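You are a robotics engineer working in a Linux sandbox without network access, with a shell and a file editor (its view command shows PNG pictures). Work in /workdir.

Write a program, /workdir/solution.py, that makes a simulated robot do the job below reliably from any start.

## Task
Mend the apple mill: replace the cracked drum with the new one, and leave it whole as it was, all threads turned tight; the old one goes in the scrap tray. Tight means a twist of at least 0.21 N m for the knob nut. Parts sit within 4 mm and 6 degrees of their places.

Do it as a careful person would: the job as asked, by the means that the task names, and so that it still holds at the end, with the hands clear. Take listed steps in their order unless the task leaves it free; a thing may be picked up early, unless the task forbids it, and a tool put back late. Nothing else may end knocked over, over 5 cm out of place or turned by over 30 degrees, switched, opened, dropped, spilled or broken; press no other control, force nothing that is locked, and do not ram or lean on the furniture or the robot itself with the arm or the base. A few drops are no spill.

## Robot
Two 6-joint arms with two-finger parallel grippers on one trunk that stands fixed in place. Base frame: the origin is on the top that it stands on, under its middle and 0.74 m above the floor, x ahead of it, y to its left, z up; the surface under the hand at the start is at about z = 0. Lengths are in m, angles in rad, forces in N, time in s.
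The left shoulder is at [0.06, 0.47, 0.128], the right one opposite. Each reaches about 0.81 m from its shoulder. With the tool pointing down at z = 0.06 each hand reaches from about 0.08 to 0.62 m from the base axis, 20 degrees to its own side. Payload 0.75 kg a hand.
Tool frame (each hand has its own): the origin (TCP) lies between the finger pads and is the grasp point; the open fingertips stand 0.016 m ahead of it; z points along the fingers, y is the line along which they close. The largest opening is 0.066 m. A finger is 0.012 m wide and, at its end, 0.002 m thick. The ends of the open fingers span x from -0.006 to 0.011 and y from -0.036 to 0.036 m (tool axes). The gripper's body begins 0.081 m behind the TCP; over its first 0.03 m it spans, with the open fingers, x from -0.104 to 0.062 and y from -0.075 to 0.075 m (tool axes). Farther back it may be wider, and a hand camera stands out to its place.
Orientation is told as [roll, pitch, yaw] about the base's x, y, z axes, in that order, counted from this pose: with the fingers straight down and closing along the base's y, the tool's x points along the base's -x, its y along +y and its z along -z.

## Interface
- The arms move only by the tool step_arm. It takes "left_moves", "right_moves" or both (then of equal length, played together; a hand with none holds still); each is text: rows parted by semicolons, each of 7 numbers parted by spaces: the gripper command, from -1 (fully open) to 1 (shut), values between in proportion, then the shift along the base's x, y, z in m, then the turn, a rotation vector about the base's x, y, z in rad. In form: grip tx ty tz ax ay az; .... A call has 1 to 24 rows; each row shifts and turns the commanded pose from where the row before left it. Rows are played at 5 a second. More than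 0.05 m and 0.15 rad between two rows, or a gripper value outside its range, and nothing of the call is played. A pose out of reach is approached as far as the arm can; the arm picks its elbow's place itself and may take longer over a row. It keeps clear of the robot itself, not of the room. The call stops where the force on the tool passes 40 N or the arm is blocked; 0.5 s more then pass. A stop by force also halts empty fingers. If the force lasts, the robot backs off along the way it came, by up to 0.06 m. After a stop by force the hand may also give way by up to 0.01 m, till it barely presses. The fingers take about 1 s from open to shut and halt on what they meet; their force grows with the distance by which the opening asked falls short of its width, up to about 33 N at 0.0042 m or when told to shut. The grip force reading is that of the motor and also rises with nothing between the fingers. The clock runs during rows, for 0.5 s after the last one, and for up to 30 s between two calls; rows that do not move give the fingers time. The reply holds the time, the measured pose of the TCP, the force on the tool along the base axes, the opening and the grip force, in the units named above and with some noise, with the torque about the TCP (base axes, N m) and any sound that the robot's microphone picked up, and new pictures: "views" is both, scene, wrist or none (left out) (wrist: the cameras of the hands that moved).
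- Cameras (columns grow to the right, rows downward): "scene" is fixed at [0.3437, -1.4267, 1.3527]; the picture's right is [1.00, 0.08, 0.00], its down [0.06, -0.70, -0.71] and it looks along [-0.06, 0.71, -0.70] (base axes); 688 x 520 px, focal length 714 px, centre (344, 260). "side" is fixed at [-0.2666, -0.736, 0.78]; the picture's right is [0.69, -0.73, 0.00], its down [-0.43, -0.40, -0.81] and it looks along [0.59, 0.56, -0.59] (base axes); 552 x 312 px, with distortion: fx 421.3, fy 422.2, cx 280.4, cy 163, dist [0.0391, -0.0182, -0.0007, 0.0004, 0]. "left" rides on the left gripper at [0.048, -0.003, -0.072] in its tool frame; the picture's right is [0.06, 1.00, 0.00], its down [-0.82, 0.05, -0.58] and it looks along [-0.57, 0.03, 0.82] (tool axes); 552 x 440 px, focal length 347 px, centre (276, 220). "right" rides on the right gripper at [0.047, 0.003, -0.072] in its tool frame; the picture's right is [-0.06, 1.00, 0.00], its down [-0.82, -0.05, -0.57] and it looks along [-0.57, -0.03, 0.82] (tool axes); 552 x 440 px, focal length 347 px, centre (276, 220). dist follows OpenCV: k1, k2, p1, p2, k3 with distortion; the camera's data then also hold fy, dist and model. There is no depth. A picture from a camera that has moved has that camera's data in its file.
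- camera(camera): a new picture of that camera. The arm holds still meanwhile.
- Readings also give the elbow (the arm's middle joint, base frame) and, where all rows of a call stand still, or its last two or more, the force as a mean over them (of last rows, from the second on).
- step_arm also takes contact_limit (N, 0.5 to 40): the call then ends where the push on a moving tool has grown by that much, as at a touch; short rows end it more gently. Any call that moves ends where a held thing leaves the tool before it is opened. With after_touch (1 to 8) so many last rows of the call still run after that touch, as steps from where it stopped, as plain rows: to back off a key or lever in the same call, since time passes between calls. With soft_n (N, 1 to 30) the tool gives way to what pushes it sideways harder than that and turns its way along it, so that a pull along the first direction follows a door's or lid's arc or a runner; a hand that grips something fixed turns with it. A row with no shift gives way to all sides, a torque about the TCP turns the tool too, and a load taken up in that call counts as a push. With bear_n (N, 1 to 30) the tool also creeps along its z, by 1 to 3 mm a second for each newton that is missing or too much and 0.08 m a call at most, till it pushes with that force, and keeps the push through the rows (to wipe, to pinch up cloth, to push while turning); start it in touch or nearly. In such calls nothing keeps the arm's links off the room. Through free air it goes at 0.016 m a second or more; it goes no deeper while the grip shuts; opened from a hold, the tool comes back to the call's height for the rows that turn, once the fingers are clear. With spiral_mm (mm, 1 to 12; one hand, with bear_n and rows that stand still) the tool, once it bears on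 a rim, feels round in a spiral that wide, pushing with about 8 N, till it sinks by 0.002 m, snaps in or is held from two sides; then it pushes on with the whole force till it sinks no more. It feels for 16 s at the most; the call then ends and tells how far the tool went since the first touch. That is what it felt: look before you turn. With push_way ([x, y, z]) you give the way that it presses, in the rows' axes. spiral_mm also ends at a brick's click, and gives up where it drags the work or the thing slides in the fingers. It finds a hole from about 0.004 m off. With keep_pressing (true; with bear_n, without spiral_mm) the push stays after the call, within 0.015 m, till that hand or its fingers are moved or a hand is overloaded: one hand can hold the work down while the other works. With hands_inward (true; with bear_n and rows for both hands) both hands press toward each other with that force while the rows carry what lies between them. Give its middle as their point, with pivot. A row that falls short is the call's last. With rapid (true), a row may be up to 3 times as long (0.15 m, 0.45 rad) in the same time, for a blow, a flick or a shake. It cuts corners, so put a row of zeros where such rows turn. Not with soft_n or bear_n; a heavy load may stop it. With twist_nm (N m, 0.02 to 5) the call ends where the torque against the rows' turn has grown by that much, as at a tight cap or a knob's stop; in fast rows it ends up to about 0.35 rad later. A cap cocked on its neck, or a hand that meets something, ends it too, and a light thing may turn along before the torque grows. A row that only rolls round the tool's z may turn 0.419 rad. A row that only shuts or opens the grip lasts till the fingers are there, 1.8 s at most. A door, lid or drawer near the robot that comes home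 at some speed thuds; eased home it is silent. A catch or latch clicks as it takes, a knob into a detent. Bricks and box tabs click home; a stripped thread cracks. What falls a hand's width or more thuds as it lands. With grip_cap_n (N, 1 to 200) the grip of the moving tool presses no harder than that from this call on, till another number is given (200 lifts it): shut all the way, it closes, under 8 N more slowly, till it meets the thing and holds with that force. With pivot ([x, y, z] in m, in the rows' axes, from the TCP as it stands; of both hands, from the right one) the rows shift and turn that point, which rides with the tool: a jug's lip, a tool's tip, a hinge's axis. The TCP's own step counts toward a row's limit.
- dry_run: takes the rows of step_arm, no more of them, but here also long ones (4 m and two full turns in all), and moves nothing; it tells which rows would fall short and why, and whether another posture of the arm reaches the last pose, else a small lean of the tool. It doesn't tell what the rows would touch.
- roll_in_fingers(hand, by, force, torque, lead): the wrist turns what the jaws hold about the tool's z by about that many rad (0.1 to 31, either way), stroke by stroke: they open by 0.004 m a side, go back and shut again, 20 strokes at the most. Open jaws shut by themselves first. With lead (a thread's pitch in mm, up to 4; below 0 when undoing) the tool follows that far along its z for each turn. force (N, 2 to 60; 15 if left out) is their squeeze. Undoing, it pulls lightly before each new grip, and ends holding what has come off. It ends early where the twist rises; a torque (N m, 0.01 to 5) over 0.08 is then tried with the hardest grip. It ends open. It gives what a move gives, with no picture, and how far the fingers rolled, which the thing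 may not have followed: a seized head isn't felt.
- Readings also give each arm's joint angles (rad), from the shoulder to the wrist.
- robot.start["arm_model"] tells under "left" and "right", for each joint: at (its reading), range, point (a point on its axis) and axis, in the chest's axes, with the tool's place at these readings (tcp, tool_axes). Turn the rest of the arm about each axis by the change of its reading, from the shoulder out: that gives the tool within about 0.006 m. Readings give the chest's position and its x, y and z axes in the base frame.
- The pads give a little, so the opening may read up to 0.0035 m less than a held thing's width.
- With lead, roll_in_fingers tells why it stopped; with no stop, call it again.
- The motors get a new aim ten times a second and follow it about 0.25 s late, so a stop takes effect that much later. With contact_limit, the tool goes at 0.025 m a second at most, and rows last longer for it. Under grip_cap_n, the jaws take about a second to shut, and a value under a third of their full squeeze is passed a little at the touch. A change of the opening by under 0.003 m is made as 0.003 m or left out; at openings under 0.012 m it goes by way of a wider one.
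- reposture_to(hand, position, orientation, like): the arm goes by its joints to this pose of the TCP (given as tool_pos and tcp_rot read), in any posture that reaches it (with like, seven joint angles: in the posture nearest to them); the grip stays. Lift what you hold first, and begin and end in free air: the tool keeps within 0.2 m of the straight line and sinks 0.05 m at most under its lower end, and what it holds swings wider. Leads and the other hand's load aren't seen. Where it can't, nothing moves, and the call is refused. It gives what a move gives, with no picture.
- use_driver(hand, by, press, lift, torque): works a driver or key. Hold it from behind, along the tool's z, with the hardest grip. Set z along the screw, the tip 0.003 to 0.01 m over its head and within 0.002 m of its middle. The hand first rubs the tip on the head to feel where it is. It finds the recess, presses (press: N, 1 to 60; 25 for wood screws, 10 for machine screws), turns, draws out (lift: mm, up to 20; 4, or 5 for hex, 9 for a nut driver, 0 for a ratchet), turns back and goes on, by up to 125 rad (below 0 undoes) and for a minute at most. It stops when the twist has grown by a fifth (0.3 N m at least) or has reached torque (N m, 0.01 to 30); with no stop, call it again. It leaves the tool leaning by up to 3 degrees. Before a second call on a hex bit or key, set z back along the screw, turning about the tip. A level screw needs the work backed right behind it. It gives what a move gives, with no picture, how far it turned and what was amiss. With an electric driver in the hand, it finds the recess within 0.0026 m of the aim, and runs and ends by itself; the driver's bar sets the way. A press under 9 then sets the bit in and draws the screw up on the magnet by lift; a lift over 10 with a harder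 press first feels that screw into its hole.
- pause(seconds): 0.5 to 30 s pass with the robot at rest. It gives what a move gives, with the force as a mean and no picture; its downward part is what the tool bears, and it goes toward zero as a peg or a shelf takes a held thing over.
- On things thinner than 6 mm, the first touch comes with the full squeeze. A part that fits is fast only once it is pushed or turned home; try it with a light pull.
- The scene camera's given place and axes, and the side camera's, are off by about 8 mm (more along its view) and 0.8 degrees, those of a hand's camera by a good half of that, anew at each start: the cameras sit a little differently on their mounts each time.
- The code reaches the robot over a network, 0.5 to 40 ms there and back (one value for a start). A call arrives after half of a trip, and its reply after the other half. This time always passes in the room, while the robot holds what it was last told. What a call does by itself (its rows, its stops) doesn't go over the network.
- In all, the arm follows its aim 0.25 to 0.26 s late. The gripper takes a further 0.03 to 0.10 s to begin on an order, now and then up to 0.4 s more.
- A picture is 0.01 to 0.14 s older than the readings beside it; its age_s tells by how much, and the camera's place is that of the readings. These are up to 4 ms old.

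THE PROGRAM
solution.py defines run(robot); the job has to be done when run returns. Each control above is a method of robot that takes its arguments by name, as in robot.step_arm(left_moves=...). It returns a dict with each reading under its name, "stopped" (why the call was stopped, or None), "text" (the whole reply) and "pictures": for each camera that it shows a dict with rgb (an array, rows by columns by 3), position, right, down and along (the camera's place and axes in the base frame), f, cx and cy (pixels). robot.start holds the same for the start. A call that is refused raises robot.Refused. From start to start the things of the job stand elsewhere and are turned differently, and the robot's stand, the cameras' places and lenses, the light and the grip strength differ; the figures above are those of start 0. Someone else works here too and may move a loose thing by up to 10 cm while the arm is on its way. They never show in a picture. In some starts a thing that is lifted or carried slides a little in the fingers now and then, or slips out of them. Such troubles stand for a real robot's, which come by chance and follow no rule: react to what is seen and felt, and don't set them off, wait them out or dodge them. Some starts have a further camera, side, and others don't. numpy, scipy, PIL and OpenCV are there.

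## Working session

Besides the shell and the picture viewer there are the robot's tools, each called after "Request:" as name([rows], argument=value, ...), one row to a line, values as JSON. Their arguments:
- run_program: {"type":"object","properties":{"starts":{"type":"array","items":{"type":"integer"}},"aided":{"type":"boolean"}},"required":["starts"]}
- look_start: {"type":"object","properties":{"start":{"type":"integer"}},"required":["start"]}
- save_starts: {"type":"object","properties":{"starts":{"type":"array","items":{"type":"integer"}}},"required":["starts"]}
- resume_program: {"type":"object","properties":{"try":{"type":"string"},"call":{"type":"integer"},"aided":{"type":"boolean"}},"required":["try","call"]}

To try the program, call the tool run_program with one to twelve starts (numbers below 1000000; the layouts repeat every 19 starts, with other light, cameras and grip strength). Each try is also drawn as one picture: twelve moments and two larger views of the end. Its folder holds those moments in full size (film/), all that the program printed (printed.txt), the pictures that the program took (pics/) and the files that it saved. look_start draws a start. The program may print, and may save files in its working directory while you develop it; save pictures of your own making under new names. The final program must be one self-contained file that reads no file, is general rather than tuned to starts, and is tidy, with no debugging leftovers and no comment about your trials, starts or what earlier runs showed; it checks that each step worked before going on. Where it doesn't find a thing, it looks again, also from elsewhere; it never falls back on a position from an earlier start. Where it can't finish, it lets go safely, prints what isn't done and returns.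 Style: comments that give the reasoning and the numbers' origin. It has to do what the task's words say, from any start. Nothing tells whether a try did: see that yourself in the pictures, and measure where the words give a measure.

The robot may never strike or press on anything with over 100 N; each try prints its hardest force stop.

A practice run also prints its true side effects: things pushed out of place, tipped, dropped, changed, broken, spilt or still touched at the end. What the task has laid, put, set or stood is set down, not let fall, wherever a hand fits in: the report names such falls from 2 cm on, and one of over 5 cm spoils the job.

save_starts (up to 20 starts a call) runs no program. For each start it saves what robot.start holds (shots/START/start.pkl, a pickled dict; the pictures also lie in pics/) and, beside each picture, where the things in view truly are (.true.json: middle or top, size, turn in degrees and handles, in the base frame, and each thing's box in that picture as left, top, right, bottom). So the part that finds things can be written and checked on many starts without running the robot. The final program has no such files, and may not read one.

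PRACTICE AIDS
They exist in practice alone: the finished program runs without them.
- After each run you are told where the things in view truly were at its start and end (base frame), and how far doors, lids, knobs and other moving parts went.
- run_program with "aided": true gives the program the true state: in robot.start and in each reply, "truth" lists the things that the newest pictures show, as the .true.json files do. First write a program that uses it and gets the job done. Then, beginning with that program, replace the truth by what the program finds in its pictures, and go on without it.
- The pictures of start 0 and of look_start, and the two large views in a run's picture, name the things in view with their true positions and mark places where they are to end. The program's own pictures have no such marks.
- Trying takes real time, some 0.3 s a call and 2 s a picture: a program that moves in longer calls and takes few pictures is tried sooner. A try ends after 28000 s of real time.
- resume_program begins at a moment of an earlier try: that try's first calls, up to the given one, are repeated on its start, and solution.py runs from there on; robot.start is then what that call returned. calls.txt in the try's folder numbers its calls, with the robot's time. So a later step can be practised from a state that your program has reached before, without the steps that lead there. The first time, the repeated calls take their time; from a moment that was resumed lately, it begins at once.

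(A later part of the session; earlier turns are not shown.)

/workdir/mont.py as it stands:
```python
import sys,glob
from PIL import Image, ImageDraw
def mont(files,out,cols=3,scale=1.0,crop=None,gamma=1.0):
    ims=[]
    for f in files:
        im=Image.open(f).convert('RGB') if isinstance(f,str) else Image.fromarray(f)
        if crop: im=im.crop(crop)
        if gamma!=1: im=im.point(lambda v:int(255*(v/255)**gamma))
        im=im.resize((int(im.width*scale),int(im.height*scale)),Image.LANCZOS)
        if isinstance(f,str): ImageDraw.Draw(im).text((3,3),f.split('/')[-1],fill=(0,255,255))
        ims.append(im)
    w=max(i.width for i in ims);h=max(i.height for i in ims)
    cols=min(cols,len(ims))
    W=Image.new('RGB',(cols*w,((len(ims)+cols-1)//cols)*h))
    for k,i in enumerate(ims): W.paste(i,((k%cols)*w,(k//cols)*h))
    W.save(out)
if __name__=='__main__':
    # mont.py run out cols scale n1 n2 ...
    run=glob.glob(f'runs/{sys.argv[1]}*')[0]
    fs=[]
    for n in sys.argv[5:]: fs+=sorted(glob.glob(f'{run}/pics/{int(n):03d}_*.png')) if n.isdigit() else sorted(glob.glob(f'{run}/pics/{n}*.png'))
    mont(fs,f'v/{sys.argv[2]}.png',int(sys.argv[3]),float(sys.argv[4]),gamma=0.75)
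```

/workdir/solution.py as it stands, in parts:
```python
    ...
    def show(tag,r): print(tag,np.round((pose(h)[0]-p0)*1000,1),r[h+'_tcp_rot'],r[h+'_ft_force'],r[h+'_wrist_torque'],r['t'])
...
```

View /workdir/v/a.png

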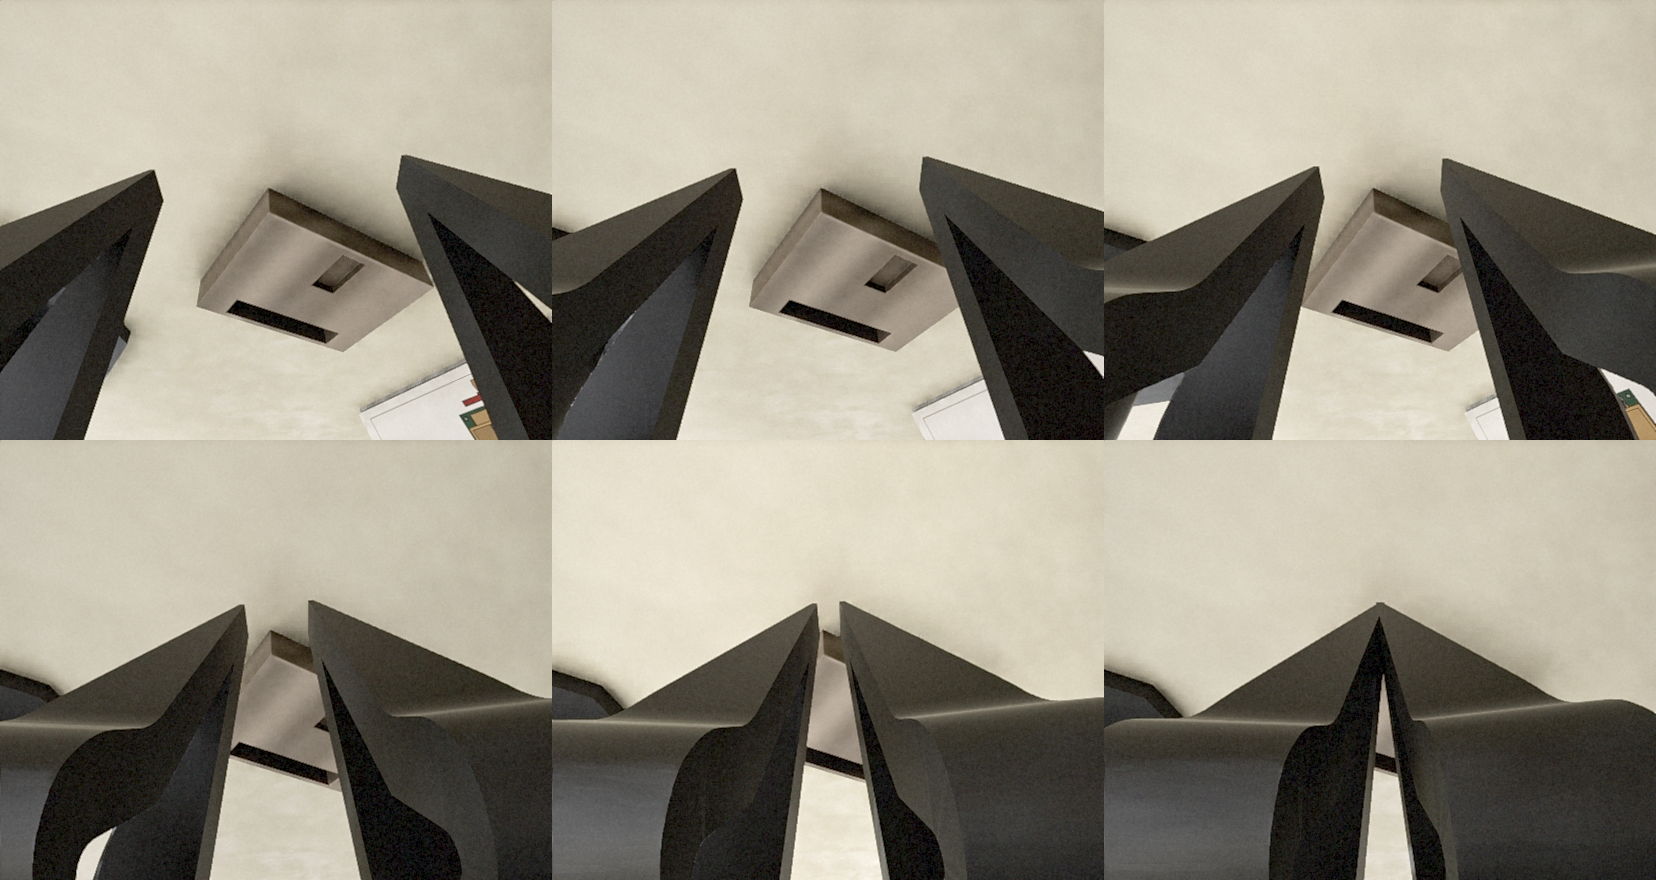

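```bash
cd /workdir; cat > ba0.py <<'EOF'
import json,numpy as np
from scipy.optimize import least_squares
from scipy.spatial.transform import Rotation as Rot
np.set_printoptions(precision=2,suppress=True,linewidth=200)
off={'024_right':(0,528),'026_right':(662,528),'030_right':(1324,528),'032_right':(0,0),'034_right':(662,0),'038_right':(1324,0),'043_left':(0,528),'045_left':(662,528)}
P=dict(hy=42,fbx=30,fby=42,px=54,bx=70,by=80,bz=6,ox=62,oy=72,ibx=25,iby=38,ibz=122,cbz0=40,cbz1=70,cbx=50)
def pts(p):
    g=lambda k:p[k]
    H=lambda a,b:(a*72,b*g('hy'),174); F=lambda a,b:(a*g('fbx'),b*g('fby'),126); PL=lambda a,b:(a*g('px'),b*68,126)
    B=lambda a,b:(a*g('bx'),b*g('by'),g('bz')); O=lambda a,b:(a*g('ox'),b*g('oy'),g('bz')+2); CB=lambda a,b,y=65:(a*52,b*y,90); I=lambda a,b:(a*g('ibx'),b*g('iby'),g('ibz'))
    return {'030_right':[(H(1,-1),1547,809),(H(1,1),1572,944),(H(-1,1),1833,955),(F(1,-1),1642,765),(PL(1,-1),1606,724),(PL(-1,-1),1802,729),(B(1,-1),1603,662)],
    '043_left':[(H(-1,1),181,843),(H(-1,-1),201,944),(H(1,-1),427,958),(H(1,1),458,853),(F(-1,1),274,793),(PL(-1,1),235,760),(PL(1,1),412,768),(B(-1,1),234,676),(B(1,1),419,685),(O(-1,1),245,687),(O(1,1),406,695),(CB(-1,1),245,734),(CB(1,1),406,742)],
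    '045_left':[(B(-1,1),861,708),(B(1,1),1116,717),(O(-1,1),878,726),(O(1,1),1097,733),(CB(-1,1),871,829),(CB(1,1),1100,836),(PL(-1,1),853,894),(PL(1,1),1116,900),(F(-1,1),905,927)],
    '032_right':[(H(-1,-1),207,27),(H(-1,1),493,15),(H(1,-1),264,323),(H(1,1),438,327),(I(-1,-1),273,112),(I(-1,1),436,109),(I(1,-1),284,197),(I(1,1),427,199),(PL(-1,1),512,42)],
    '034_right':[(H(-1,-1),873,10),(H(1,-1),917,360),(H(1,1),1124,357),(I(-1,-1),936,142),(I(-1,1),1091,129),(I(1,-1),944,237),(I(1,1),1092,232),(PL(-1,1),1153,65),(PL(1,-1),898,288)],
    '038_right':[(B(-1,-1),1712,75),(O(-1,-1),1732,94),(CB(-1,-1),1748,202),(CB(-1,-1,51),1778,202),(PL(-1,-1),1748,260),(PL(1,-1),1721,424),((-g('cbx'),-51,g('cbz1')),1773,184),((-g('cbx'),-51,g('cbz0')),1764,155)],
    '024_right':[(B(1,-1),251,842),(B(-1,-1),466,848),(O(1,-1),265,856),(O(-1,-1),450,861),(PL(1,-1),245,1014),(PL(-1,-1),471,1024)]}
keys=list(P); ims=list(pts(P))
cams={k:json.load(open(f'runs/002_start8/pics/{k}.json')) for k in ims}
def res(x):
    p=dict(zip(keys,x)); r=[]
    for i,(k,L) in enumerate(pts(p).items()):
        c=cams[k]; d=x[len(keys)+6*i:][:6]
        R=Rot.from_rotvec(np.radians(d[3:])).as_matrix()@np.array([c['right'],c['down'],c['along']]).T; t=np.array(c['position'])*1000+d[:3]-[255,-60,0]
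        for X,u,v in L:
            q=R.T@(np.array(X)-t); r+=[c['f']*q[0]/q[2]+276-(u-off[k][0])/1.2,c['f']*q[1]/q[2]+220-(v-off[k][1])/1.2]
        r+=list(d[:3]/20)+list(d[3:]/4)
    r+=[(p[k]-P[k])/30 for k in keys]
    return np.array(r)
s=least_squares(res,np.r_[list(P.values()),np.zeros(6*len(ims))],loss='soft_l1')
print({k:round(float(v),1) for k,v in zip(keys,s.x)}); print(np.std(s.fun))
for i,k in enumerate(ims): print(k,s.x[len(keys)+6*i:][:6])
EOF
python3 ba0.py
```

```text
{'hy': 45.7, 'fbx': 32.8, 'fby': 44.8, 'px': 51.4, 'bx': 75.6, 'by': 73.7, 'bz': 3.0, 'ox': 66.4, 'oy': 63.3, 'ibx': 25.0, 'iby': 39.7, 'ibz': 122.1, 'cbz0': 47.7, 'cbz1': 75.3, 'cbx': 52.0}
0.9241398601064486
030_right [ 8.7   0.8   2.04 -4.86 -3.96  1.61]
043_left [-1.15  3.19  5.23 -0.22 -0.97 -0.43]
045_left [ 1.86 -1.31  7.58  1.07 -0.78 -1.26]
032_right [ 2.79  2.1  -6.94 -3.37 -4.64  0.58]
034_right [  0.2    7.81 -10.89  -4.62  -3.26  -0.08]
038_right [ 6.14 -1.5  -2.85 -3.08 -3.82  2.5 ]
024_right [ 8.09 -2.28  0.53 -5.26 -3.14  2.83]
```

```bash
cd /workdir; mkdir -p src; cat > src/a_geom.py <<'EOF'
import itertools
from dataclasses import dataclass

import cv2
import numpy as np
from scipy.optimize import least_squares
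from scipy.spatial.transform import Rotation

# ------------------------------------------------------------------ poses
# Lengths are millimetres everywhere but in the calls to the robot.  A pose is a
# 4 x 4 matrix; a small change of pose is a shift and a turn about its own origin,
# both along the base axes.

DEG = np.pi / 180
X, Y, Z = np.eye(3)


def turn(vector):
    return cv2.Rodrigues(np.asarray(vector, float))[0]


def turn_of(matrix):
    return Rotation.from_matrix(matrix).as_rotvec()


def pose(place=(0, 0, 0), rotation=None):
    result = np.eye(4)
    result[:3, 3] = place
    if rotation is not None:
        result[:3, :3] = rotation
    return result


def inv(t):
    return pose(-t[:3, :3].T @ t[:3, 3], t[:3, :3].T)


def apply(t, points):
    return np.asarray(points, float) @ t[:3, :3].T + t[:3, 3]


def shifted(t, shift):
    return pose(t[:3, 3] + shift, t[:3, :3])


def nudged(t, change):
    return pose(t[:3, 3] + change[:3], turn(change[3:]) @ t[:3, :3])


def change_to(new, old):
    return np.r_[new[:3, 3] - old[:3, 3], turn_of(new[:3, :3] @ old[:3, :3].T)]


def unit(v):
    return v / np.maximum(np.linalg.norm(v, axis=-1, keepdims=True), 1e-12)


def cross_matrix(v):
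    return np.array([[0, -v[2], v[1]], [v[2], 0, -v[0]], [-v[1], v[0], 0]])


def lever(arm):
    """Maps a change of pose to the same change as seen at a point `arm` away."""
    result = np.eye(6)
    result[:3, 3:] = -cross_matrix(arm)
    return result


def spread(mm, degrees, axes=np.eye(3)):
    """Covariance of a pose from its deviations along and about the given axes."""
    both = np.kron(np.eye(2), axes)
    return both @ np.diag(np.r_[np.ones(3) * mm, np.ones(3) * degrees * DEG] ** 2) @ both.T


def wrapped(angle, period=2 * np.pi):
    return (angle + period / 2) % period - period / 2


def yaw_of(t):
    return np.arctan2(t[1, 0] - t[0, 1], t[0, 0] + t[1, 1])


# ------------------------------------------------------------------ shapes

class Solid:
    """A convex body between two like polygons, less any convex holes."""

    def __init__(self, first, second, stuff=None, holes=()):
        self.stuff, self.holes = stuff, holes
        first, second = np.array(first, float), np.array(second, float)
        self.corners = np.vstack([first, second])
        n = len(first)
        i, j = np.arange(n), (np.arange(n) + 1) % n
        sides = np.cross(second[j] - first, second - first[j])
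        ends = [np.cross(p - p.mean(0), p[j] - p.mean(0)).sum(0) for p in (first, second)]
        normals = unit(np.vstack([sides, *ends]))
        on_face = np.vstack([(first + first[j] + second + second[j]) / 4, first.mean(0), second.mean(0)])
        normals *= np.sign(((on_face - self.corners.mean(0)) * normals).sum(1))[:, None]
        self.planes = np.c_[normals, (normals * on_face).sum(1)]
        self.edges = np.stack([np.vstack([first, second, first[j]]), np.vstack([first[j], second[j], second[j]])], 1)
        self.edge_faces = np.c_[np.r_[i, i, i], np.r_[np.full(n, n), np.full(n, n + 1), j]]


def slab(x, y, z):
    return [(x[0], y[0], z), (x[1], y[0], z), (x[1], y[1], z), (x[0], y[1], z)]


def both_ways(span):
    return span if isinstance(span, tuple) else (-span, span)


def box(x, y, z, stuff=None, holes=()):
    """Each span is (from, to), or one number for as much either way."""
    x, y, z = map(both_ways, (x, y, z))
    return Solid(slab(x, y, z[0]), slab(x, y, z[1]), stuff, holes)


def rod(axis, span, radius, stuff=None, holes=(), at=(0, 0, 0), facets=24):
    """A cylinder along a coordinate axis; with two radii, a cone."""
    angle = (np.arange(facets) + 0.5) * 2 * np.pi / facets
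    circle = np.outer(np.cos(angle), np.roll(axis, 1)) + np.outer(np.sin(angle), np.roll(axis, 2))
    ends = [circle * r + axis * s + at for r, s in zip(np.ones(2) * radius, both_ways(span))]
    return Solid(*ends, stuff, holes)


class Shape:
    """A rigid part: its solids, packed for casting rays and listing edges."""

    def __init__(self, *solids):
        self.solids = solids
        holes = [(k, hole) for k, solid in enumerate(solids) for hole in solid.holes]
        every = list(solids) + [hole for _, hole in holes]
        sizes = [len(s.planes) for s in every]
        self.starts = np.cumsum([0] + sizes[:-1])
        self.planes = np.vstack([s.planes for s in every])
        self.hole_in = [(k, len(solids) + i) for i, (k, _) in enumerate(holes)]
        self.stuff = np.array([s.stuff for s in solids])
        self.edges = np.vstack([s.edges for s in every])
        self.edge_faces = np.vstack([s.edge_faces + start for s, start in zip(every, self.starts)])
        self.of_hole = np.concatenate([np.full(len(s.edges), k >= len(solids)) for k, s in enumerate(every)])
        normals = self.planes[self.edge_faces, :3]
        self.sharp = (normals[:, 0] * normals[:, 1]).sum(1) < np.cos(32 * DEG)
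        self.corners = np.vstack([s.corners for s in solids])
        self.middle = (self.corners.min(0) + self.corners.max(0)) / 2
        self.radius = np.linalg.norm(self.corners - self.middle, axis=1).max()

    def cast(self, origin, rays):
        """How far along each ray the part is met (inf if not), and its stuff there."""
        depth, stuff = np.full(len(rays), np.inf), np.zeros(len(rays), int)
        near = np.linalg.norm(np.cross(unit(rays), self.middle - origin), axis=1) < self.radius
        if not near.any():
            return depth, stuff
        slope = (self.planes[:, :3] @ rays[near].T).astype(np.float32)
        slope[slope == 0] = 1e-9
        t = (self.planes[:, 3] - self.planes[:, :3] @ origin).astype(np.float32)[:, None] / slope
        ends = np.r_[self.starts[1:], len(t)]
        enter, leave = np.where(slope < 0, t, -np.inf), np.where(slope > 0, t, np.inf)
        enter = np.array([enter[a:b].max(0) for a, b in zip(self.starts, ends)])
        leave = np.array([leave[a:b].min(0) for a, b in zip(self.starts, ends)])
        for k, h in self.hole_in * 2:
            inside = (enter[h] < enter[k] + 0.02) & (leave[h] > enter[k]) & (leave[h] > enter[h])
            enter[k] = np.where(inside, leave[h], enter[k])
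        n = len(self.solids)
        met = np.where((enter[:n] < leave[:n] - 0.02) & (enter[:n] > 0), enter[:n], np.inf)
        depth[near], stuff[near] = met.min(0), self.stuff[met.argmin(0)]
        return depth, stuff
EOF
cat > dev_model.py <<'EOF'
# parametric models, for measuring dimensions only
from lib import *
P0=dict(bx=75,by=74,bz=4,ox=66,oy=64,orad=3.5,oz=2,wx=52,wy0=51,wy1=65,cbz0=47,cbz1=75,cbx=52,cbi=46,
 nw=7,nz=83,cw=7,cz=97,px=52,py=68,pz=126,hy=45.5,hx=72,hz=174,fbx=32,ihx=66,ihy=41,ibx=26,iby=41,tx=26,ty=41,
 nr=8,nhr=15.5,nhz=188,ntz=206,wr=50,wi=41,wa=-97,wb=-87,hub=11,ha=-101,hb=-81,sw=3.5,sa=-95,sb=-89,sq=4.5,sqe=-103,hz0=50,hr=6,he=-127,
 rr=12,ra=-79,rb=-66,jr=6,je=69,dr=21,da=-47,db=47,sqs=-80)
def model(p):
    g=type('G',(),p)
    frame=[box(g.bx,g.by,(0,g.bz),GREEN)]
    for s in (-1,1):
        y=tuple(sorted((s*g.wy0,s*g.wy1)))
        frame.append(box(g.wx,y,(g.bz,90),GREEN,[box(g.nw,y,(g.nz,90))]))
        frame.append(box(tuple(sorted((s*g.cbi,s*g.cbx))),g.wy0,(g.cbz0,g.cbz1),GREEN))
        for t in (-1,1): frame.append(rod(Z,(g.bz,g.bz+g.oz),g.orad,STEEL,at=(s*g.ox,t*g.oy,0),facets=12))
    caps=[box(52,y,(90,118),OCHRE,[box(g.cw,y,(90,g.cz))]) for y in ((-65,-51),(51,65))]
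    hop=[box(g.px,g.py,(118,g.pz),WOOD,[box(g.tx,g.ty,(118,g.pz))]),
         Solid(slab((-g.fbx,g.fbx),(-g.hy,g.hy),g.pz),slab((-g.hx,g.hx),(-g.hy,g.hy),g.hz),WOOD,[Solid(slab((-g.ibx,g.ibx),(-g.iby,g.iby),g.pz),slab((-g.ihx,g.ihx),(-g.ihy,g.ihy),g.hz))])]
    nuts=[]
    for s in (-1,1):
        nuts+=[rod(Z,(126,g.nhz),g.nr,STEEL,at=(36*s,58*s,0)),rod(Z,(g.nhz,g.ntz),g.nhr,BLACK,at=(36*s,58*s,0))]
    c=(0,0,90)
    wheel=[rod(Y,(g.wa,g.wb),g.wr,RED,[rod(Y,(g.wa,g.wb),g.wi,at=c,facets=32)],at=c,facets=32),box(g.hub,(g.ha,g.hb),(90-g.hub,90+g.hub),RED),
           box(42,(g.sa,g.sb),(90-g.sw,90+g.sw),RED),box(g.sw,(g.sa,g.sb),(48,132),RED),rod(Y,(g.he,g.wa),g.hr,WOOD,at=(0,0,g.hz0))]
    ring=[rod(Y,(g.ra,g.rb),g.rr,BRASS,at=(0,0,89.2))]
    drum=[box(g.sq,(g.sqe,g.sqs),(90-g.sq,90+g.sq),RUST),rod(Y,(g.sqs,g.je),g.jr,RUST,at=c),rod(Y,(g.da,g.db),g.dr,RUST,at=c)]
    return Shape(*frame,*caps,*hop,*nuts,*wheel,*ring,*drum)
EOF
cat > src/b_see.py <<'EOF'


# ------------------------------------------------------------------ seeing

OTHER, GREEN, RED, WOOD, OCHRE, BRASS, STEEL, BLACK, RUST, BROWN, TABLE, HAND = range(12)


class View:
    """A picture, free of distortion, with the pose its camera is believed to have."""

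    def __init__(self, picture, camera=None):
        rgb = np.asarray(picture["rgb"], np.uint8)
        self.f, self.centre = picture["f"], np.array([picture["cx"], picture["cy"]]) - 0.5
        if picture.get("dist") is not None:
            def lens(fy):
                return np.array([[self.f, 0, self.centre[0]], [0, fy, self.centre[1]], [0, 0, 1]])
            rgb = cv2.undistort(rgb, lens(picture.get("fy", self.f)), np.array(picture["dist"]), None, lens(self.f))
        self.rgb = rgb
        self.size = np.array(rgb.shape[1::-1])
        axes = np.array([picture["right"], picture["down"], picture["along"]]).T
        self.told = pose(np.array(picture["position"]) * 1000, Rotation.from_matrix(axes).as_matrix())
        self.camera = self.told if camera is None else camera
        # The square root evens out the grain between dark and bright areas.
        self.tone = cv2.GaussianBlur(np.sqrt(rgb.astype(np.float32) + 12), (0, 0), 0.7)
        self.blind = np.zeros(rgb.shape[:2], bool)

    def project(self, points):
        local = apply(inv(self.camera), points)
        return self.f * local[..., :2] / np.maximum(local[..., 2:], 1) + self.centre, local[..., 2]

    def rays(self, pixels):
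        flat = (np.asarray(pixels, float) - self.centre) / self.f
        return np.concatenate([flat, np.ones(flat.shape[:-1] + (1,))], -1) @ self.camera[:3, :3].T

    def on_level(self, pixels, height):
        rays = self.rays(pixels)
        return self.camera[:3, 3] + rays * (height - self.camera[2, 3]) / np.minimum(rays[..., 2:], -1e-3)

    def shows(self, pixels, margin=4):
        inside = ((pixels > margin) & (pixels < self.size - 1 - margin)).all(-1)
        column, row = np.moveaxis(np.clip(np.round(pixels), 0, self.size - 1).astype(int), -1, 0)
        return inside & ~self.blind[row, column]

    def cast(self, pixels, bodies):
        rays = self.rays(pixels)
        depth, stuff = np.full(len(rays), np.inf), np.full(len(rays), OTHER)
        for shape, where in bodies:
            d, s = shape.cast(apply(inv(where), self.camera[:3, 3]), rays @ where[:3, :3])
            stuff, depth = np.where(d < depth, s, stuff), np.minimum(d, depth)
        return depth, stuff


class Outline:
    """Points on those edges of a part that a view should show."""

    def __init__(self, view, shape, where, others=(), gap=5.0):
        eye = apply(inv(where), view.camera[:3, 3])
        facing = (shape.planes[:, :3] @ eye > shape.planes[:, 3])[shape.edge_faces]
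        ends, depth = view.project(apply(where, shape.edges))
        wanted = np.where(shape.of_hole, shape.sharp, (facing[:, 0] != facing[:, 1]) | (facing[:, 0] & shape.sharp))
        wanted &= depth.min(1) > 8
        length = np.minimum(np.linalg.norm(ends[:, 1] - ends[:, 0], axis=1), 900) * wanted
        marks = np.arange(gap / 2, length.sum(), gap)
        edge = np.searchsorted(np.cumsum(length), marks)
        part = 1 - (np.cumsum(length)[edge] - marks) / length[edge]
        points = shape.edges[edge, 0] + part[:, None] * (shape.edges[edge, 1] - shape.edges[edge, 0])
        pixels, depth = view.project(apply(where, points))
        normals = unit(ends[edge, 1] - ends[edge, 0])[:, ::-1] * (1, -1)
        keep = view.shows(pixels)
        edge, part, points, pixels, depth, normals = (a[keep] for a in (edge, part, points, pixels, depth, normals))
        # A ray to either side tells whether the edge is hidden, whether the surface
        # really breaks there, and which two stuffs meet.
        beside = np.vstack([pixels - 0.8 * normals, pixels + 0.8 * normals])
        met, stuff = (a.reshape(2, -1) for a in view.cast(beside, [(shape, where), *others]))
        behind = (1 - depth / met) * view.f
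        keep = (behind.min(0) > -5) & (np.abs(behind).min(0) < 5)
        keep &= (np.abs(behind.sum(0)) > 0.3) | (stuff[0] != stuff[1])
        self.edge, self.part, self.points, self.normals = edge[keep], part[keep], points[keep], normals[keep]
        self.pixels, self.stuff = pixels[keep], stuff[:, keep].T
        self.step = (behind.max(0) > 8)[keep]

    def motion(self, view, where):
        """Where the points show, and how they move there as the pose is nudged."""
        world = apply(where, self.points)
        pixels, depth = view.project(world)
        flat = (pixels - view.centre) / view.f
        axes = view.camera[:3, :3].T
        by_shift = (axes[:2] - flat[:, :, None] * axes[2]) * (view.f / np.maximum(depth, 1))[:, None, None]
        return pixels, np.concatenate([by_shift, np.cross((world - where[:3, 3])[:, None], by_shift)], 2)


def sample(image, pixels):
    pixels = pixels.astype(np.float32)
    return cv2.remap(image, pixels[..., 0], pixels[..., 1], cv2.INTER_LINEAR, borderMode=cv2.BORDER_REPLICATE)


def edges_across(view, outline, reach):
    """The picture's edges across each outline point: their offsets (px) and weights."""
    offsets = np.arange(-reach - 1, reach + 1.1, 0.5)
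    line = outline.pixels[:, None] + offsets[:, None] * outline.normals[:, None]
    along = (outline.normals[:, ::-1] * (1, -1))[:, None]
    tone = sum(sample(view.tone, line + k * along) for k in (-1.5, 0, 1.5)) / 3
    slope = np.linalg.norm(tone[:, 2:] - tone[:, :-2], axis=2)
    before, here, after = slope[:, :-2], slope[:, 1:-1], slope[:, 2:]
    peak = (here > before) & (here >= after) & view.shows(line[:, 2:-2], 1)
    offset = offsets[2:-2] + 0.25 * (after - before) / np.maximum(2 * here - before - after, 1e-6)
    weight = peak * here ** 2 / (here ** 2 + 0.45 ** 2)
    best = np.argsort(-weight, axis=1)[:, :4]
    return np.take_along_axis(offset, best, 1), np.take_along_axis(weight, best, 1)
EOF
cat > lib.py <<'EOF'
import glob,os
_d=os.path.dirname(os.path.abspath(__file__))
for _f in sorted(glob.glob(_d+'/src/*.py')): exec(compile(open(_f).read(),_f,'exec'))
np.set_printoptions(precision=2,suppress=True,linewidth=200)
import json,pickle,time
from PIL import Image
def loadpic(path):
    c=json.load(open(path+'.json')); c['rgb']=np.array(Image.open(path+'.png').convert('RGB')); return c
def overlay(view,outs,scale=2,crop=None,gamma=0.7):
    im=(255*(view.rgb/255.)**gamma).astype(np.uint8); im=cv2.resize(im,None,fx=scale,fy=scale,interpolation=cv2.INTER_CUBIC)
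    cols=[(0,255,255),(255,0,255),(0,255,0),(60,60,255),(255,255,255)]
    for k,o in enumerate(outs):
        px=o if isinstance(o,np.ndarray) else o.pixels
        for p in px:
            q=(p+.5)*scale-.5; cv2.circle(im,(int(q[0]*8),int(q[1]*8)),8,cols[k%5],-1,cv2.LINE_AA,3)
    if crop: im=im[int(crop[1]*scale):int(crop[3]*scale),int(crop[0]*scale):int(crop[2]*scale)]
    return im
EOF
cat > dev_dims.py <<'EOF'
from dev_model import *
from mont import mont
import sys
init={'030_right':[8.7,0.8,2.04,-4.86,-3.96,1.61],'043_left':[-1.15,3.19,5.23,-0.22,-0.97,-0.43],'045_left':[1.86,-1.31,7.58,1.07,-0.78,-1.26],'032_right':[2.79,2.1,-6.94,-3.37,-4.64,0.58],'034_right':[0.2,7.81,-10.89,-4.62,-3.26,-0.08],'038_right':[6.14,-1.5,-2.85,-3.08,-3.82,2.5],'024_right':[8.09,-2.28,0.53,-5.26,-3.14,2.83],'026_right':[8.09,-2.28,0.53,-5.26,-3.14,2.83]}
views=[]
def mask(v,h):
    m=np.zeros(v.blind.shape,np.uint8)
    polys={'right':[[(0,220),(156,164),(168,201),(88,440),(0,440)],[(552,188),(400,149),(391,188),(494,440),(552,440)]],'left':[[(0,200),(154,145),(162,182),(50,440),(0,440)],[(552,232),(382,162),(372,198),(450,440),(552,440)]]}[h]
    for p in polys: cv2.fillPoly(m,[np.array(p)],1)
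    v.blind=m>0
for k,d in init.items():
    v=View(loadpic('runs/002_start8/pics/'+k)); v.camera=shifted(nudged(v.told,np.r_[d[:3],np.radians(d[3:])]),(-255,60,0)); v.h=k[4:]; mask(v,v.h); views.append(v)
S=model(P0)
t=time.time(); outs=[Outline(v,S,np.eye(4)) for v in views]; print(time.time()-t,[len(o.points) for o in outs])
def ba(views,p,model,reaches,fixed=(),where=np.eye(4),sig=3):
    keys=[k for k in p if k not in fixed]; p0=dict(p)
    for reach in reaches:
        S=model(p); dE=[(model({**p,k:p[k]+.01}).edges-S.edges)/.01 for k in keys]
        n=len(keys); N=n+6*len(views); data=[]
        for i,v in enumerate(views):
            o=Outline(v,S,where,gap=3); px,J=o.motion(v,where); Jn=np.einsum('ni,nij->nj',o.normals,J)
            off,w=edges_across(v,o,reach)
            A=np.zeros((len(px),N)); A[:,n+6*i:n+6*i+6]=Jn
            for j,d in enumerate(dE): A[:,j]=(Jn[:,:3]*(d[o.edge,0]*(1-o.part[:,None])+d[o.edge,1]*o.part[:,None])).sum(1)
            data.append((A,off,w))
        A,off,w=(np.vstack(a) for a in zip(*data)); x=np.zeros(N)
        pr=np.r_[np.full(n,1/sig**2),np.tile([1e-2]*3+[400]*3,len(views))]; mu=np.r_[[p0[k]-p[k] for k in keys],np.zeros(6*len(views))]
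        for s in np.geomspace(reach/2,0.6,12):
            r=off-(A@x)[:,None]; g=w*np.exp(-.5*(r/s)**2); W=g.sum(1)/(g.sum(1)+0.1); tgt=(g*off).sum(1)/(g.sum(1)+1e-9)
            H=(A.T*W)@A/s**2/4+np.diag(pr); x=np.linalg.solve(H,(A.T*W)@tgt/s**2/4+pr*mu)
        p={**p,**{k:p[k]+x[j] for j,k in enumerate(keys)}}
        for i,v in enumerate(views): v.camera=inv(nudged(where,x[n+6*i:n+6*i+6]))@v.camera
        print(reach,'inl',W.mean().round(2),'rms',np.sqrt((W*(tgt-A@x)**2).sum()/W.sum()).round(2))
    sd=np.sqrt(np.diag(np.linalg.inv(H)))
    print(' '.join(f'{k}={p[k]:.1f}'+('?' if sd[j]>0.5 else '') for j,k in enumerate(keys)))
    return p
if __name__=='__main__':
    ba(views,P0,model,[10,8,6],fixed=list(P0))
    p=ba(views,P0,model,[8,6,4,4,3,3],fixed=['hz','py'])
    S=model(p); pickle.dump((p,[v.camera for v in views]),open('dims0.pkl','wb'))
    mont([overlay(v,[Outline(v,S,np.eye(4),gap=4)],2,(130,10,440,400)) for v in [views[i] for i in (0,1,2,3,5,7)]],'v/a.png',3)
EOF
python3 dev_dims.py
```

```text
0.21211028099060059 [863, 711, 556, 851, 816, 637, 663, 784]
10 inl 0.65 rms 0.58
8 inl 0.66 rms 0.57
6 inl 0.67 rms 0.58

8 inl 0.73 rms 0.49
6 inl 0.74 rms 0.49
4 inl 0.74 rms 0.49
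4 inl 0.74 rms 0.47
3 inl 0.75 rms 0.46
3 inl 0.75 rms 0.46
bx=76.2 by=74.3 bz=0.5 ox=65.6 oy=63.5 orad=3.6 oz=7.6 wx=52.4 wy0=51.4 wy1=65.1 cbz0=44.7 cbz1=74.4 cbx=51.5 cbi=48.3 nw=6.6 nz=82.8? cw=6.9 cz=96.7 px=51.8 pz=125.9 hy=45.7 hx=71.8 fbx=31.8 ihx=66.1 ihy=40.1 ibx=25.9 iby=39.9 tx=25.8 ty=40.2 nr=8.1 nhr=15.5 nhz=188.8 ntz=205.4 wr=49.7 wi=40.2 wa=-97.0 wb=-85.7 hub=11.1 ha=-101.0 hb=-81.5 sw=4.0 sa=-94.1 sb=-88.8 sq=3.7 sqe=-101.2 hz0=50.4 hr=7.7 he=-127.6 rr=12.0 ra=-78.4 rb=-66.5 jr=6.0 je=68.3 dr=22.5 da=-47.3? db=47.9? sqs=-80.0?
```

View /workdir/v/a.png

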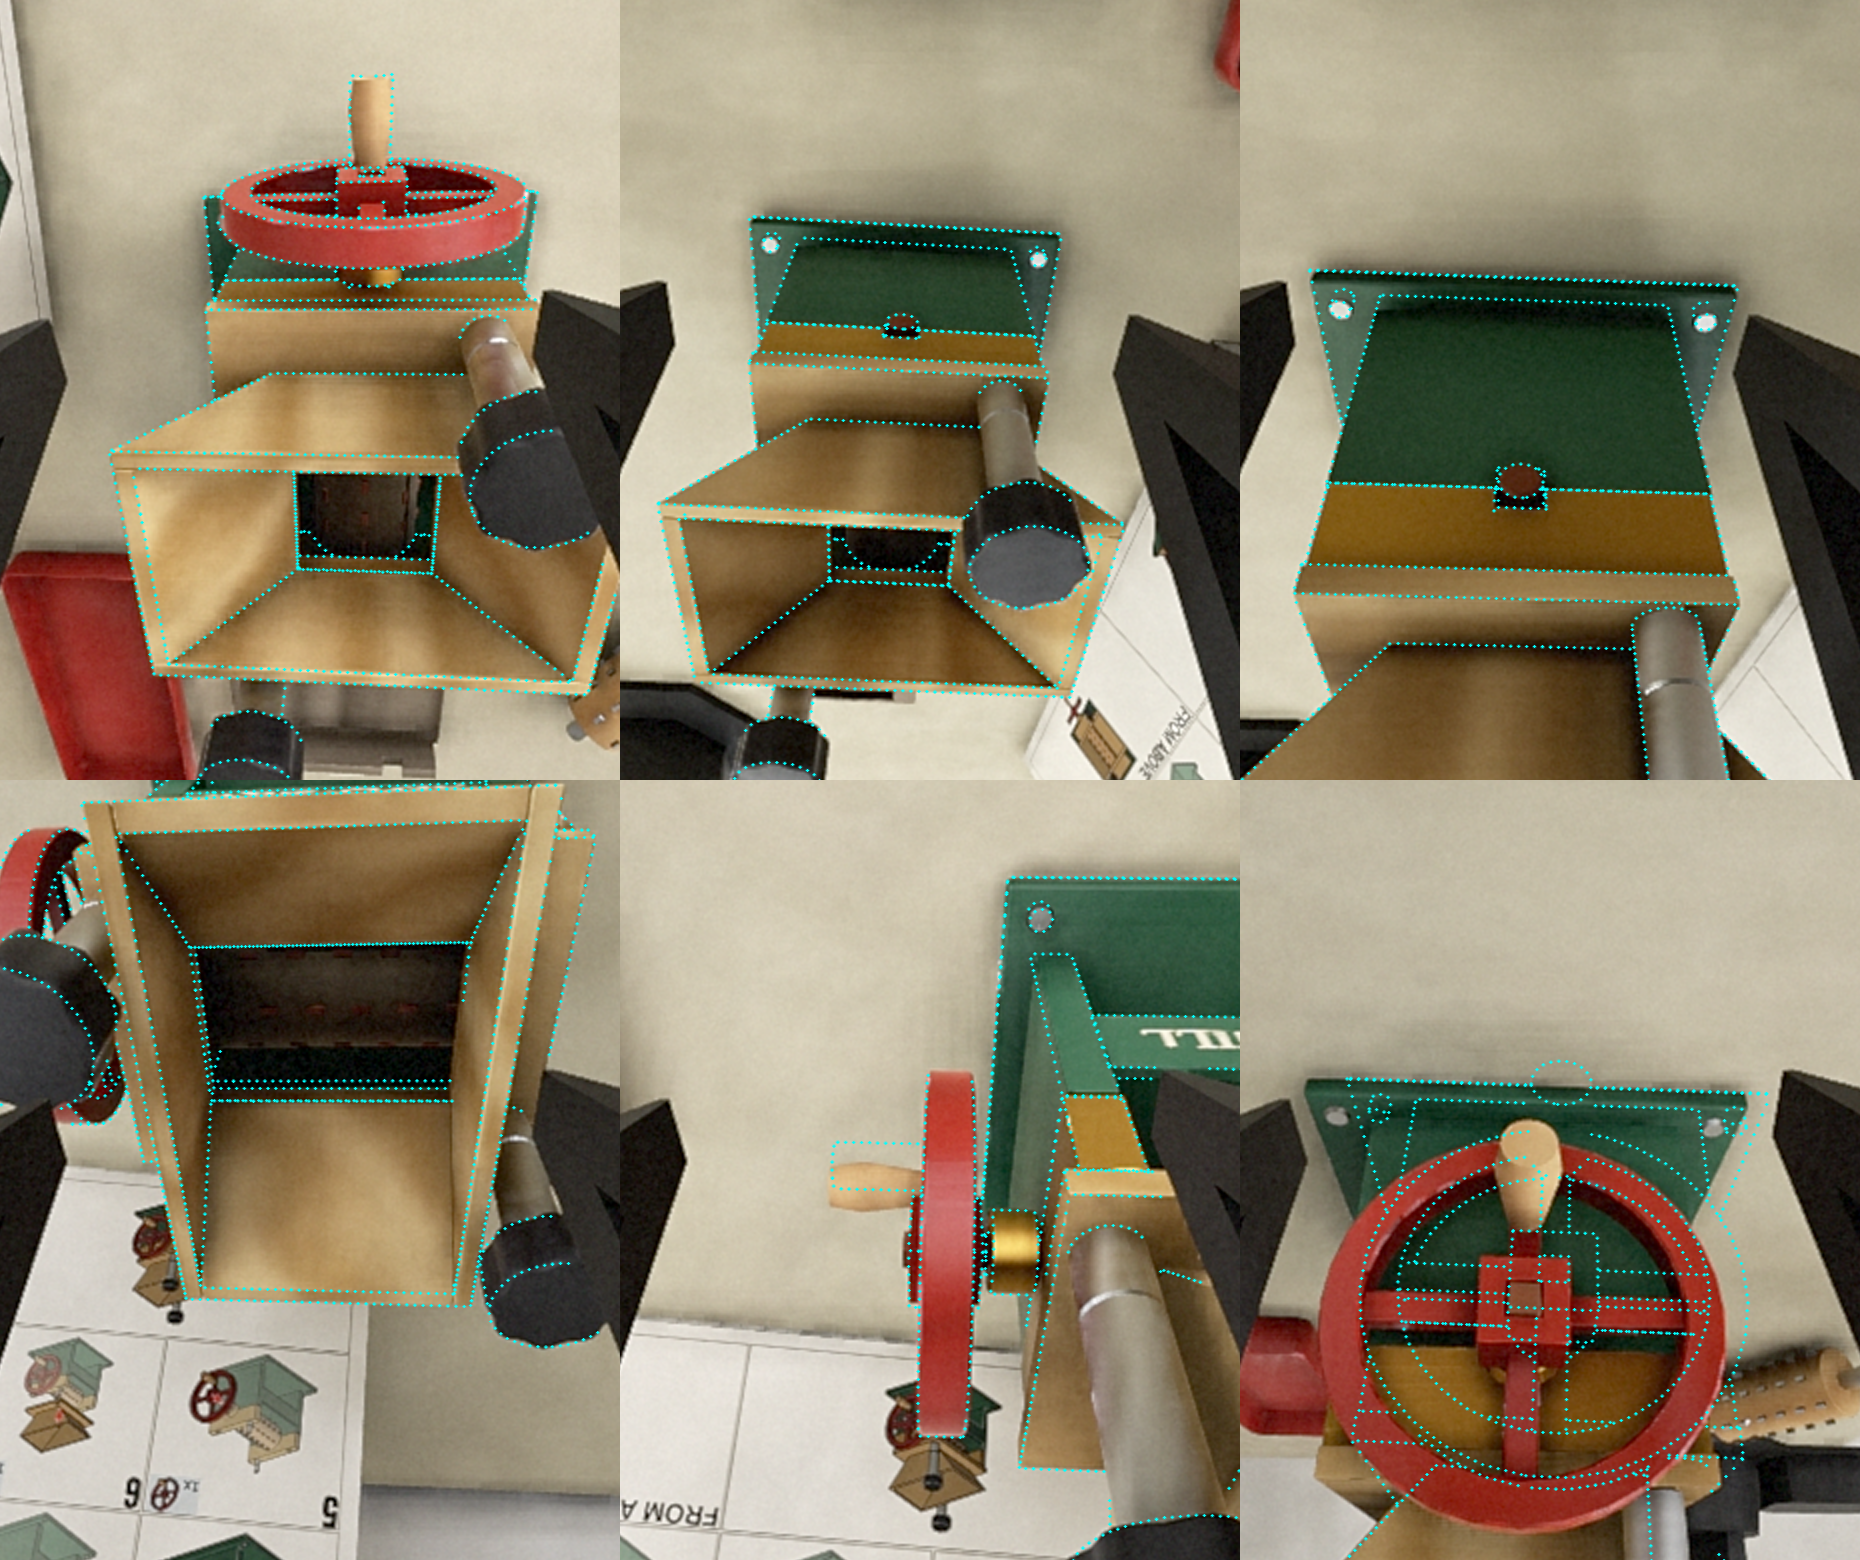

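```bash
cd /workdir
cat >> src/b_see.py <<'EOF'


@dataclass
class Sighting:
    """A part's pose as fitted to one view."""
    pose: np.ndarray
    cov: np.ndarray        # what is left of the doubt about it
    weight: np.ndarray     # what the picture alone knows (inverse covariance) ...
    pull: np.ndarray       # ... and its gradient at that pose
    share: float           # of the outline that has a fitting edge
    count: float           # of such points


def rough_poses(view, shape, where, cov, others, number):
    """The best few of many poses drawn from the doubt about a part."""
    outline = Outline(view, shape, where, others, gap=4)
    if len(outline.points) < 12:
        return [where]
    pixels, motion = outline.motion(view, where)
    some = np.linspace(0, len(pixels) - 1, min(len(pixels), 220)).astype(int)
    pixels, motion, normals, stuff = pixels[some], motion[some], outline.normals[some], outline.stuff[some]
    doubt = np.sqrt(np.einsum("nij,jk,nik->n", motion, cov, motion).mean())
    if doubt < 2.5:
        return [where]
    heading = np.round(np.arctan2(normals[:, 1], normals[:, 0]) * 8 / np.pi).astype(int) % 8
    distance, root = view.edge_distance(), np.linalg.cholesky(cov + 1e-12 * np.eye(6))
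    rng = np.random.default_rng(0)

    def score(draws, blur):
        at = pixels + (draws @ root.T @ motion.reshape(-1, 6).T).reshape(len(draws), -1, 2)
        u, v = np.moveaxis(np.clip(np.round(at), 0, view.size - 1).astype(int), -1, 0)
        near = np.exp(-0.5 * (distance[heading, v, u] / blur) ** 2)
        side = (blur + 1.5) * normals
        fits = view.looks_like(at - side, stuff[:, 0]) * view.looks_like(at + side, stuff[:, 1])
        return ((near + 0.25) * (fits + 0.1)).mean(1) - 0.004 * (draws ** 2).sum(1)

    blur = float(np.clip(doubt / 6, 2, 5))
    draws = rng.normal(size=(int(np.clip(12 * doubt ** 2, 300, 4000)), 6))
    order, starts = np.argsort(-score(draws, blur)), []
    moves = (motion[::8].reshape(-1, 6) @ root)
    for draw in draws[order[:300]]:
        if len(starts) < 2 * number and all(np.sqrt(np.mean((moves @ (draw - s)) ** 2) * 2) > 2 * blur for s in starts):
            starts.append(draw)
    # Each is then improved by smaller draws that move the outline by some pixels.
    gram = moves.T @ moves * 2 / len(moves)
    found = []
    for draw in starts:
        for step in (blur, blur / 1.5, 1.5):
            local = np.linalg.cholesky(np.linalg.inv(gram / step ** 2 * 2 + 2 * np.eye(6)))
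            tries = np.vstack([draw, draw + rng.normal(size=(120, 6)) @ local.T])
            scores = score(tries, max(step, 1.5))
            draw = tries[np.argsort(-scores)[:4]].mean(0)
        found.append((scores.max(), draw))
    found.sort(key=lambda item: -item[0])
    return [nudged(where, root @ draw) for value, draw in found[:number] if value > found[0][0] - 0.12]


def refine(view, shape, where, prior, cov, others):
    """Pulls a part's outline onto the nearest fitting edges."""
    trust = np.linalg.inv(cov)
    seen = Sighting(where, cov, np.zeros((6, 6)), np.zeros(6), 0.0, 0.0)
    for reach in (7, 4, 3):
        outline = Outline(view, shape, where, others, gap=4)
        if len(outline.points) < 8:
            return seen
        across = np.einsum("ni,nij->nj", outline.normals, outline.motion(view, where)[1])
        offset, weight = edges_across(view, outline, reach)
        change, home = np.zeros(6), change_to(prior, where)
        for blur in np.geomspace(reach / 2.2, 0.7, 7):
            near = weight * np.exp(-0.5 * ((offset - (across @ change)[:, None]) / blur) ** 2)
            match = near.sum(1) / (near.sum(1) + 0.1)
            goal = (near * offset).sum(1) / (near.sum(1) + 1e-9)
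            # Neighbouring points err alike, so each counts as a quarter.
            rows = across.T * match / (2 * blur) ** 2
            change = np.linalg.solve(rows @ across + trust, rows @ goal + trust @ home)
        where = nudged(where, change)
    plain = np.where(outline.stuff[:, 0] != outline.stuff[:, 1], 1, np.where(outline.step, 0.5, 0.25))
    count = (np.minimum(near.max(1) * 1.5, 1) * plain).sum()
    return Sighting(where, np.linalg.inv(rows @ across + trust), rows @ across, rows @ (goal - across @ change),
                    count / plain.sum(), count)


def locate(view, shape, where, cov, others=(), tries=3):
    """Finds a part in a view, given about where it is and how sure that is."""
    cov = cov + spread(0.02, 0.01)
    trust = np.linalg.inv(cov)

    def merit(seen):
        off = change_to(seen.pose, where)
        return seen.share * seen.count / (seen.count + 15) - 0.004 * off @ trust @ off

    return max((refine(view, shape, start, where, cov, others)
                for start in rough_poses(view, shape, where, cov, others, tries)), key=merit)
EOF
python3 - <<'EOF'
p='/workdir/src/b_see.py'; s=open(p).read()
s=s.replace('''    def cast(self, pixels, bodies):''','''    def edge_distance(self):
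        """For eight headings, each pixel's distance from the nearest edge that runs so."""
        if self.distance is None:
            dx, dy = (cv2.Sobel(self.tone, cv2.CV_32F, *order) for order in ((1, 0), (0, 1)))
            edge = cv2.Canny((dx * 100).astype(np.int16), (dy * 100).astype(np.int16), 120, 220, L2gradient=True) > 0
            angle = np.arctan2(2 * (dx * dy).sum(2), (dx ** 2 - dy ** 2).sum(2)) / 2
            self.distance = np.array([
                cv2.distanceTransform(np.uint8(~edge | self.blind | (abs(wrapped(angle - k * np.pi / 8, np.pi)) > 0.35)),
                                      cv2.DIST_L2, 3) for k in range(8)])
        return self.distance

    def looks_like(self, pixels, stuff):
        return np.ones(pixels.shape[:-1])

    def cast(self, pixels, bodies):''').replace("        self.blind = np.zeros(rgb.shape[:2], bool)\n","        self.blind = np.zeros(rgb.shape[:2], bool)\n        self.distance = None\n")
open(p,'w').write(s)
EOF
cat > dev_cal.py <<'EOF'
from dev_dims import *
p=pickle.load(open('dims0.pkl','rb'))[0]; p.update(bz=6,oz=2,hz0=45,sq=4,sqe=-102.5)
S=model(p)
L=pickle.load(open('runs/002_start8/log.pkl','rb'))+pickle.load(open('runs/003_start8/log.pkl','rb'))
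vs=[]
M=pose((255,-60,0))
for name,h,r,rd in L:
    if name not in ('cal','wheel','top','ring','back'): continue
    v=View(r['pictures'][h]); v.h=h; v.rd=rd; mask(v,h)
    A=lever(M[:3,3]-v.camera[:3,3]); t=time.time()
    s=locate(v,S,M,A@spread(7,3.5)@A.T)
    v.camera=M@inv(s.pose)@v.camera; d=change_to(v.camera,v.told)
    print(h,name,'%.2f %4d %.1fs'%(s.share,s.count,time.time()-t),d[:3],d[3:]/DEG)
    if s.share>0.55: vs.append(v)
p=ba(vs,p,model,[4,3,3],fixed=['hz','py','bz'],where=M)
pickle.dump((p,[(v.h,v.rd,v.camera,v.told) for v in vs]),open('dims1.pkl','wb'))
EOF
python3 dev_cal.py
```

```text
0.16721892356872559 [863, 711, 556, 851, 816, 637, 663, 784]
right wheel 0.83  496 0.4s [ 7.3  -2.97 -1.34] [-4.74 -3.71  3.  ]
right wheel 0.78  574 0.4s [ 4.7  -1.68 -3.89] [-5.58 -2.56  4.88]
right top 0.81  568 0.4s [ 6.52 -1.05 -1.67] [-4.09 -4.38  1.23]
right top 0.82  551 0.4s [ 3.58  2.27 -8.19] [-3.45 -4.57  0.7 ]
right top 0.83  525 0.2s [ -2.29   7.7  -11.82] [-4.59 -3.81 -0.18]
right ring 0.75  418 0.3s [ 6.29 -3.13 -4.53] [-2.92 -4.14  3.16]
left back 0.84  505 0.4s [0.48 2.54 2.56] [-0.49 -0.63 -0.47]
left back 0.87  450 0.4s [1.53 1.25 3.83] [-0.21 -0.79 -1.16]
right cal 0.79  648 0.4s [ 1.85  2.32 -7.57] [-2.74 -4.39  0.19]
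right cal 0.75  583 0.4s [ 7.11  0.36 -5.79] [-3.28 -4.66  1.35]
right cal 0.76  612 0.5s [ 5.52 -1.02 -7.88] [-3.96 -4.57  1.99]
right cal 0.76  644 0.4s [ 9.05 -1.24 -5.23] [-4.72 -3.99  2.13]
right cal 0.75  571 0.4s [ 7.85 -2.89 -3.28] [-2.49 -4.6   1.53]
right cal 0.83  599 0.4s [10.64 -0.32 -1.21] [-4.59 -3.93  1.72]
right cal 0.79  604 0.4s [10.72 -2.01 -0.25] [-3.35 -4.15  1.72]
right cal 0.80  593 0.5s [ 3.35  0.9  -1.13] [-5.25 -3.45  1.  ]
right cal 0.81  634 0.4s [ 3.78  0.66 -0.09] [-4.11 -3.63  0.56]
right cal 0.76  592 0.4s [ 7.58 -1.04 -3.02] [-3.41 -4.26  1.7 ]
right cal 0.78  580 0.4s [10.07  1.06 -2.25] [-3.53 -4.69  1.47]
left cal 0.80  587 0.4s [-5.91  2.89  2.62] [-1.17 -0.59 -0.96]
left cal 0.75  603 0.4s [-5.93  0.34  1.97] [-1.51 -0.6  -0.74]
left cal 0.85  545 0.3s [-1.61  1.23  2.47] [-0.64 -0.58 -1.09]
left cal 0.83  521 0.4s [-0.48  3.53  0.62] [-0.92 -0.1  -1.41]
left cal 0.83  559 0.4s [ 0.65 -0.04  2.13] [-0.83 -0.52 -0.75]
left cal 0.83  524 0.4s [-0.27 -1.47  3.05] [-0.36 -1.19 -0.69]
left cal 0.81  561 0.4s [ 1.2  -1.62  2.89] [-0.49 -0.76 -0.83]
left cal 0.80  552 0.4s [ 1.46 -1.56  3.74] [-0.28 -1.04 -0.7 ]
left cal 0.77  564 0.4s [ 1.83 -3.25  4.82] [ 0.29 -1.3  -0.39]
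left cal 0.77  561 0.4s [ 2.71 -3.5   5.07] [-0.23 -1.37 -0.66]
left cal 0.82  564 0.4s [0.13 1.75 1.67] [-0.91 -0.24 -1.28]
left cal 0.75  501 0.4s [-2.26  1.39  4.05] [-0.27  0.32 -1.56]
left cal 0.75  548 0.4s [-3.88  0.94  1.73] [-1.04 -0.24 -1.23]
left cal 0.77  565 0.4s [-4.32  1.01  2.53] [-1.12 -0.1  -1.15]
4 inl 0.79 rms 0.46
3 inl 0.32 rms 0.6Traceback (most recent call last):
  File "/workdir/dev_cal.py", line 15, in <module>
    p=ba(vs,p,model,[4,3,3],fixed=['hz','py','bz'],where=M)
  File "/workdir/dev_dims.py", line 22, in ba
    off,w=edges_across(v,o,reach)
          ~~~~~~~~~~~~^^^^^^^^^^^
  File "/workdir/src/b_see.py", line 117, in edges_across
    tone = sum(sample(view.tone, line + k * along) for k in (-1.5, 0, 1.5)) / 3
           ~~~^^^^^^^^^^^^^^^^^^^^^^^^^^^^^^^^^^^^^^^^^^^^^^^^^^^^^^^^^^^^^
  File "/workdir/src/b_see.py", line 117, in <genexpr>
    tone = sum(sample(view.tone, line + k * along) for k in (-1.5, 0, 1.5)) / 3
               ~~~~~~^^^^^^^^^^^^^^^^^^^^^^^^^^^^^
  File "/workdir/src/b_see.py", line 109, in sample
    return cv2.remap(image, pixels[..., 0], pixels[..., 1], cv2.INTER_LINEAR, borderMode=cv2.BORDER_REPLICATE)
           ~~~~~~~~~^^^^^^^^^^^^^^^^^^^^^^^^^^^^^^^^^^^^^^^^^^^^^^^^^^^^^^^^^^^^^^^^^^^^^^^^^^^^^^^^^^^^^^^^^^
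cv2.error: OpenCV(4.12.0) /io/opencv/modules/imgproc/src/imgwarp.cpp:1703: error: (-215:Assertion failed) !_map1.empty() in function 'remap'
```

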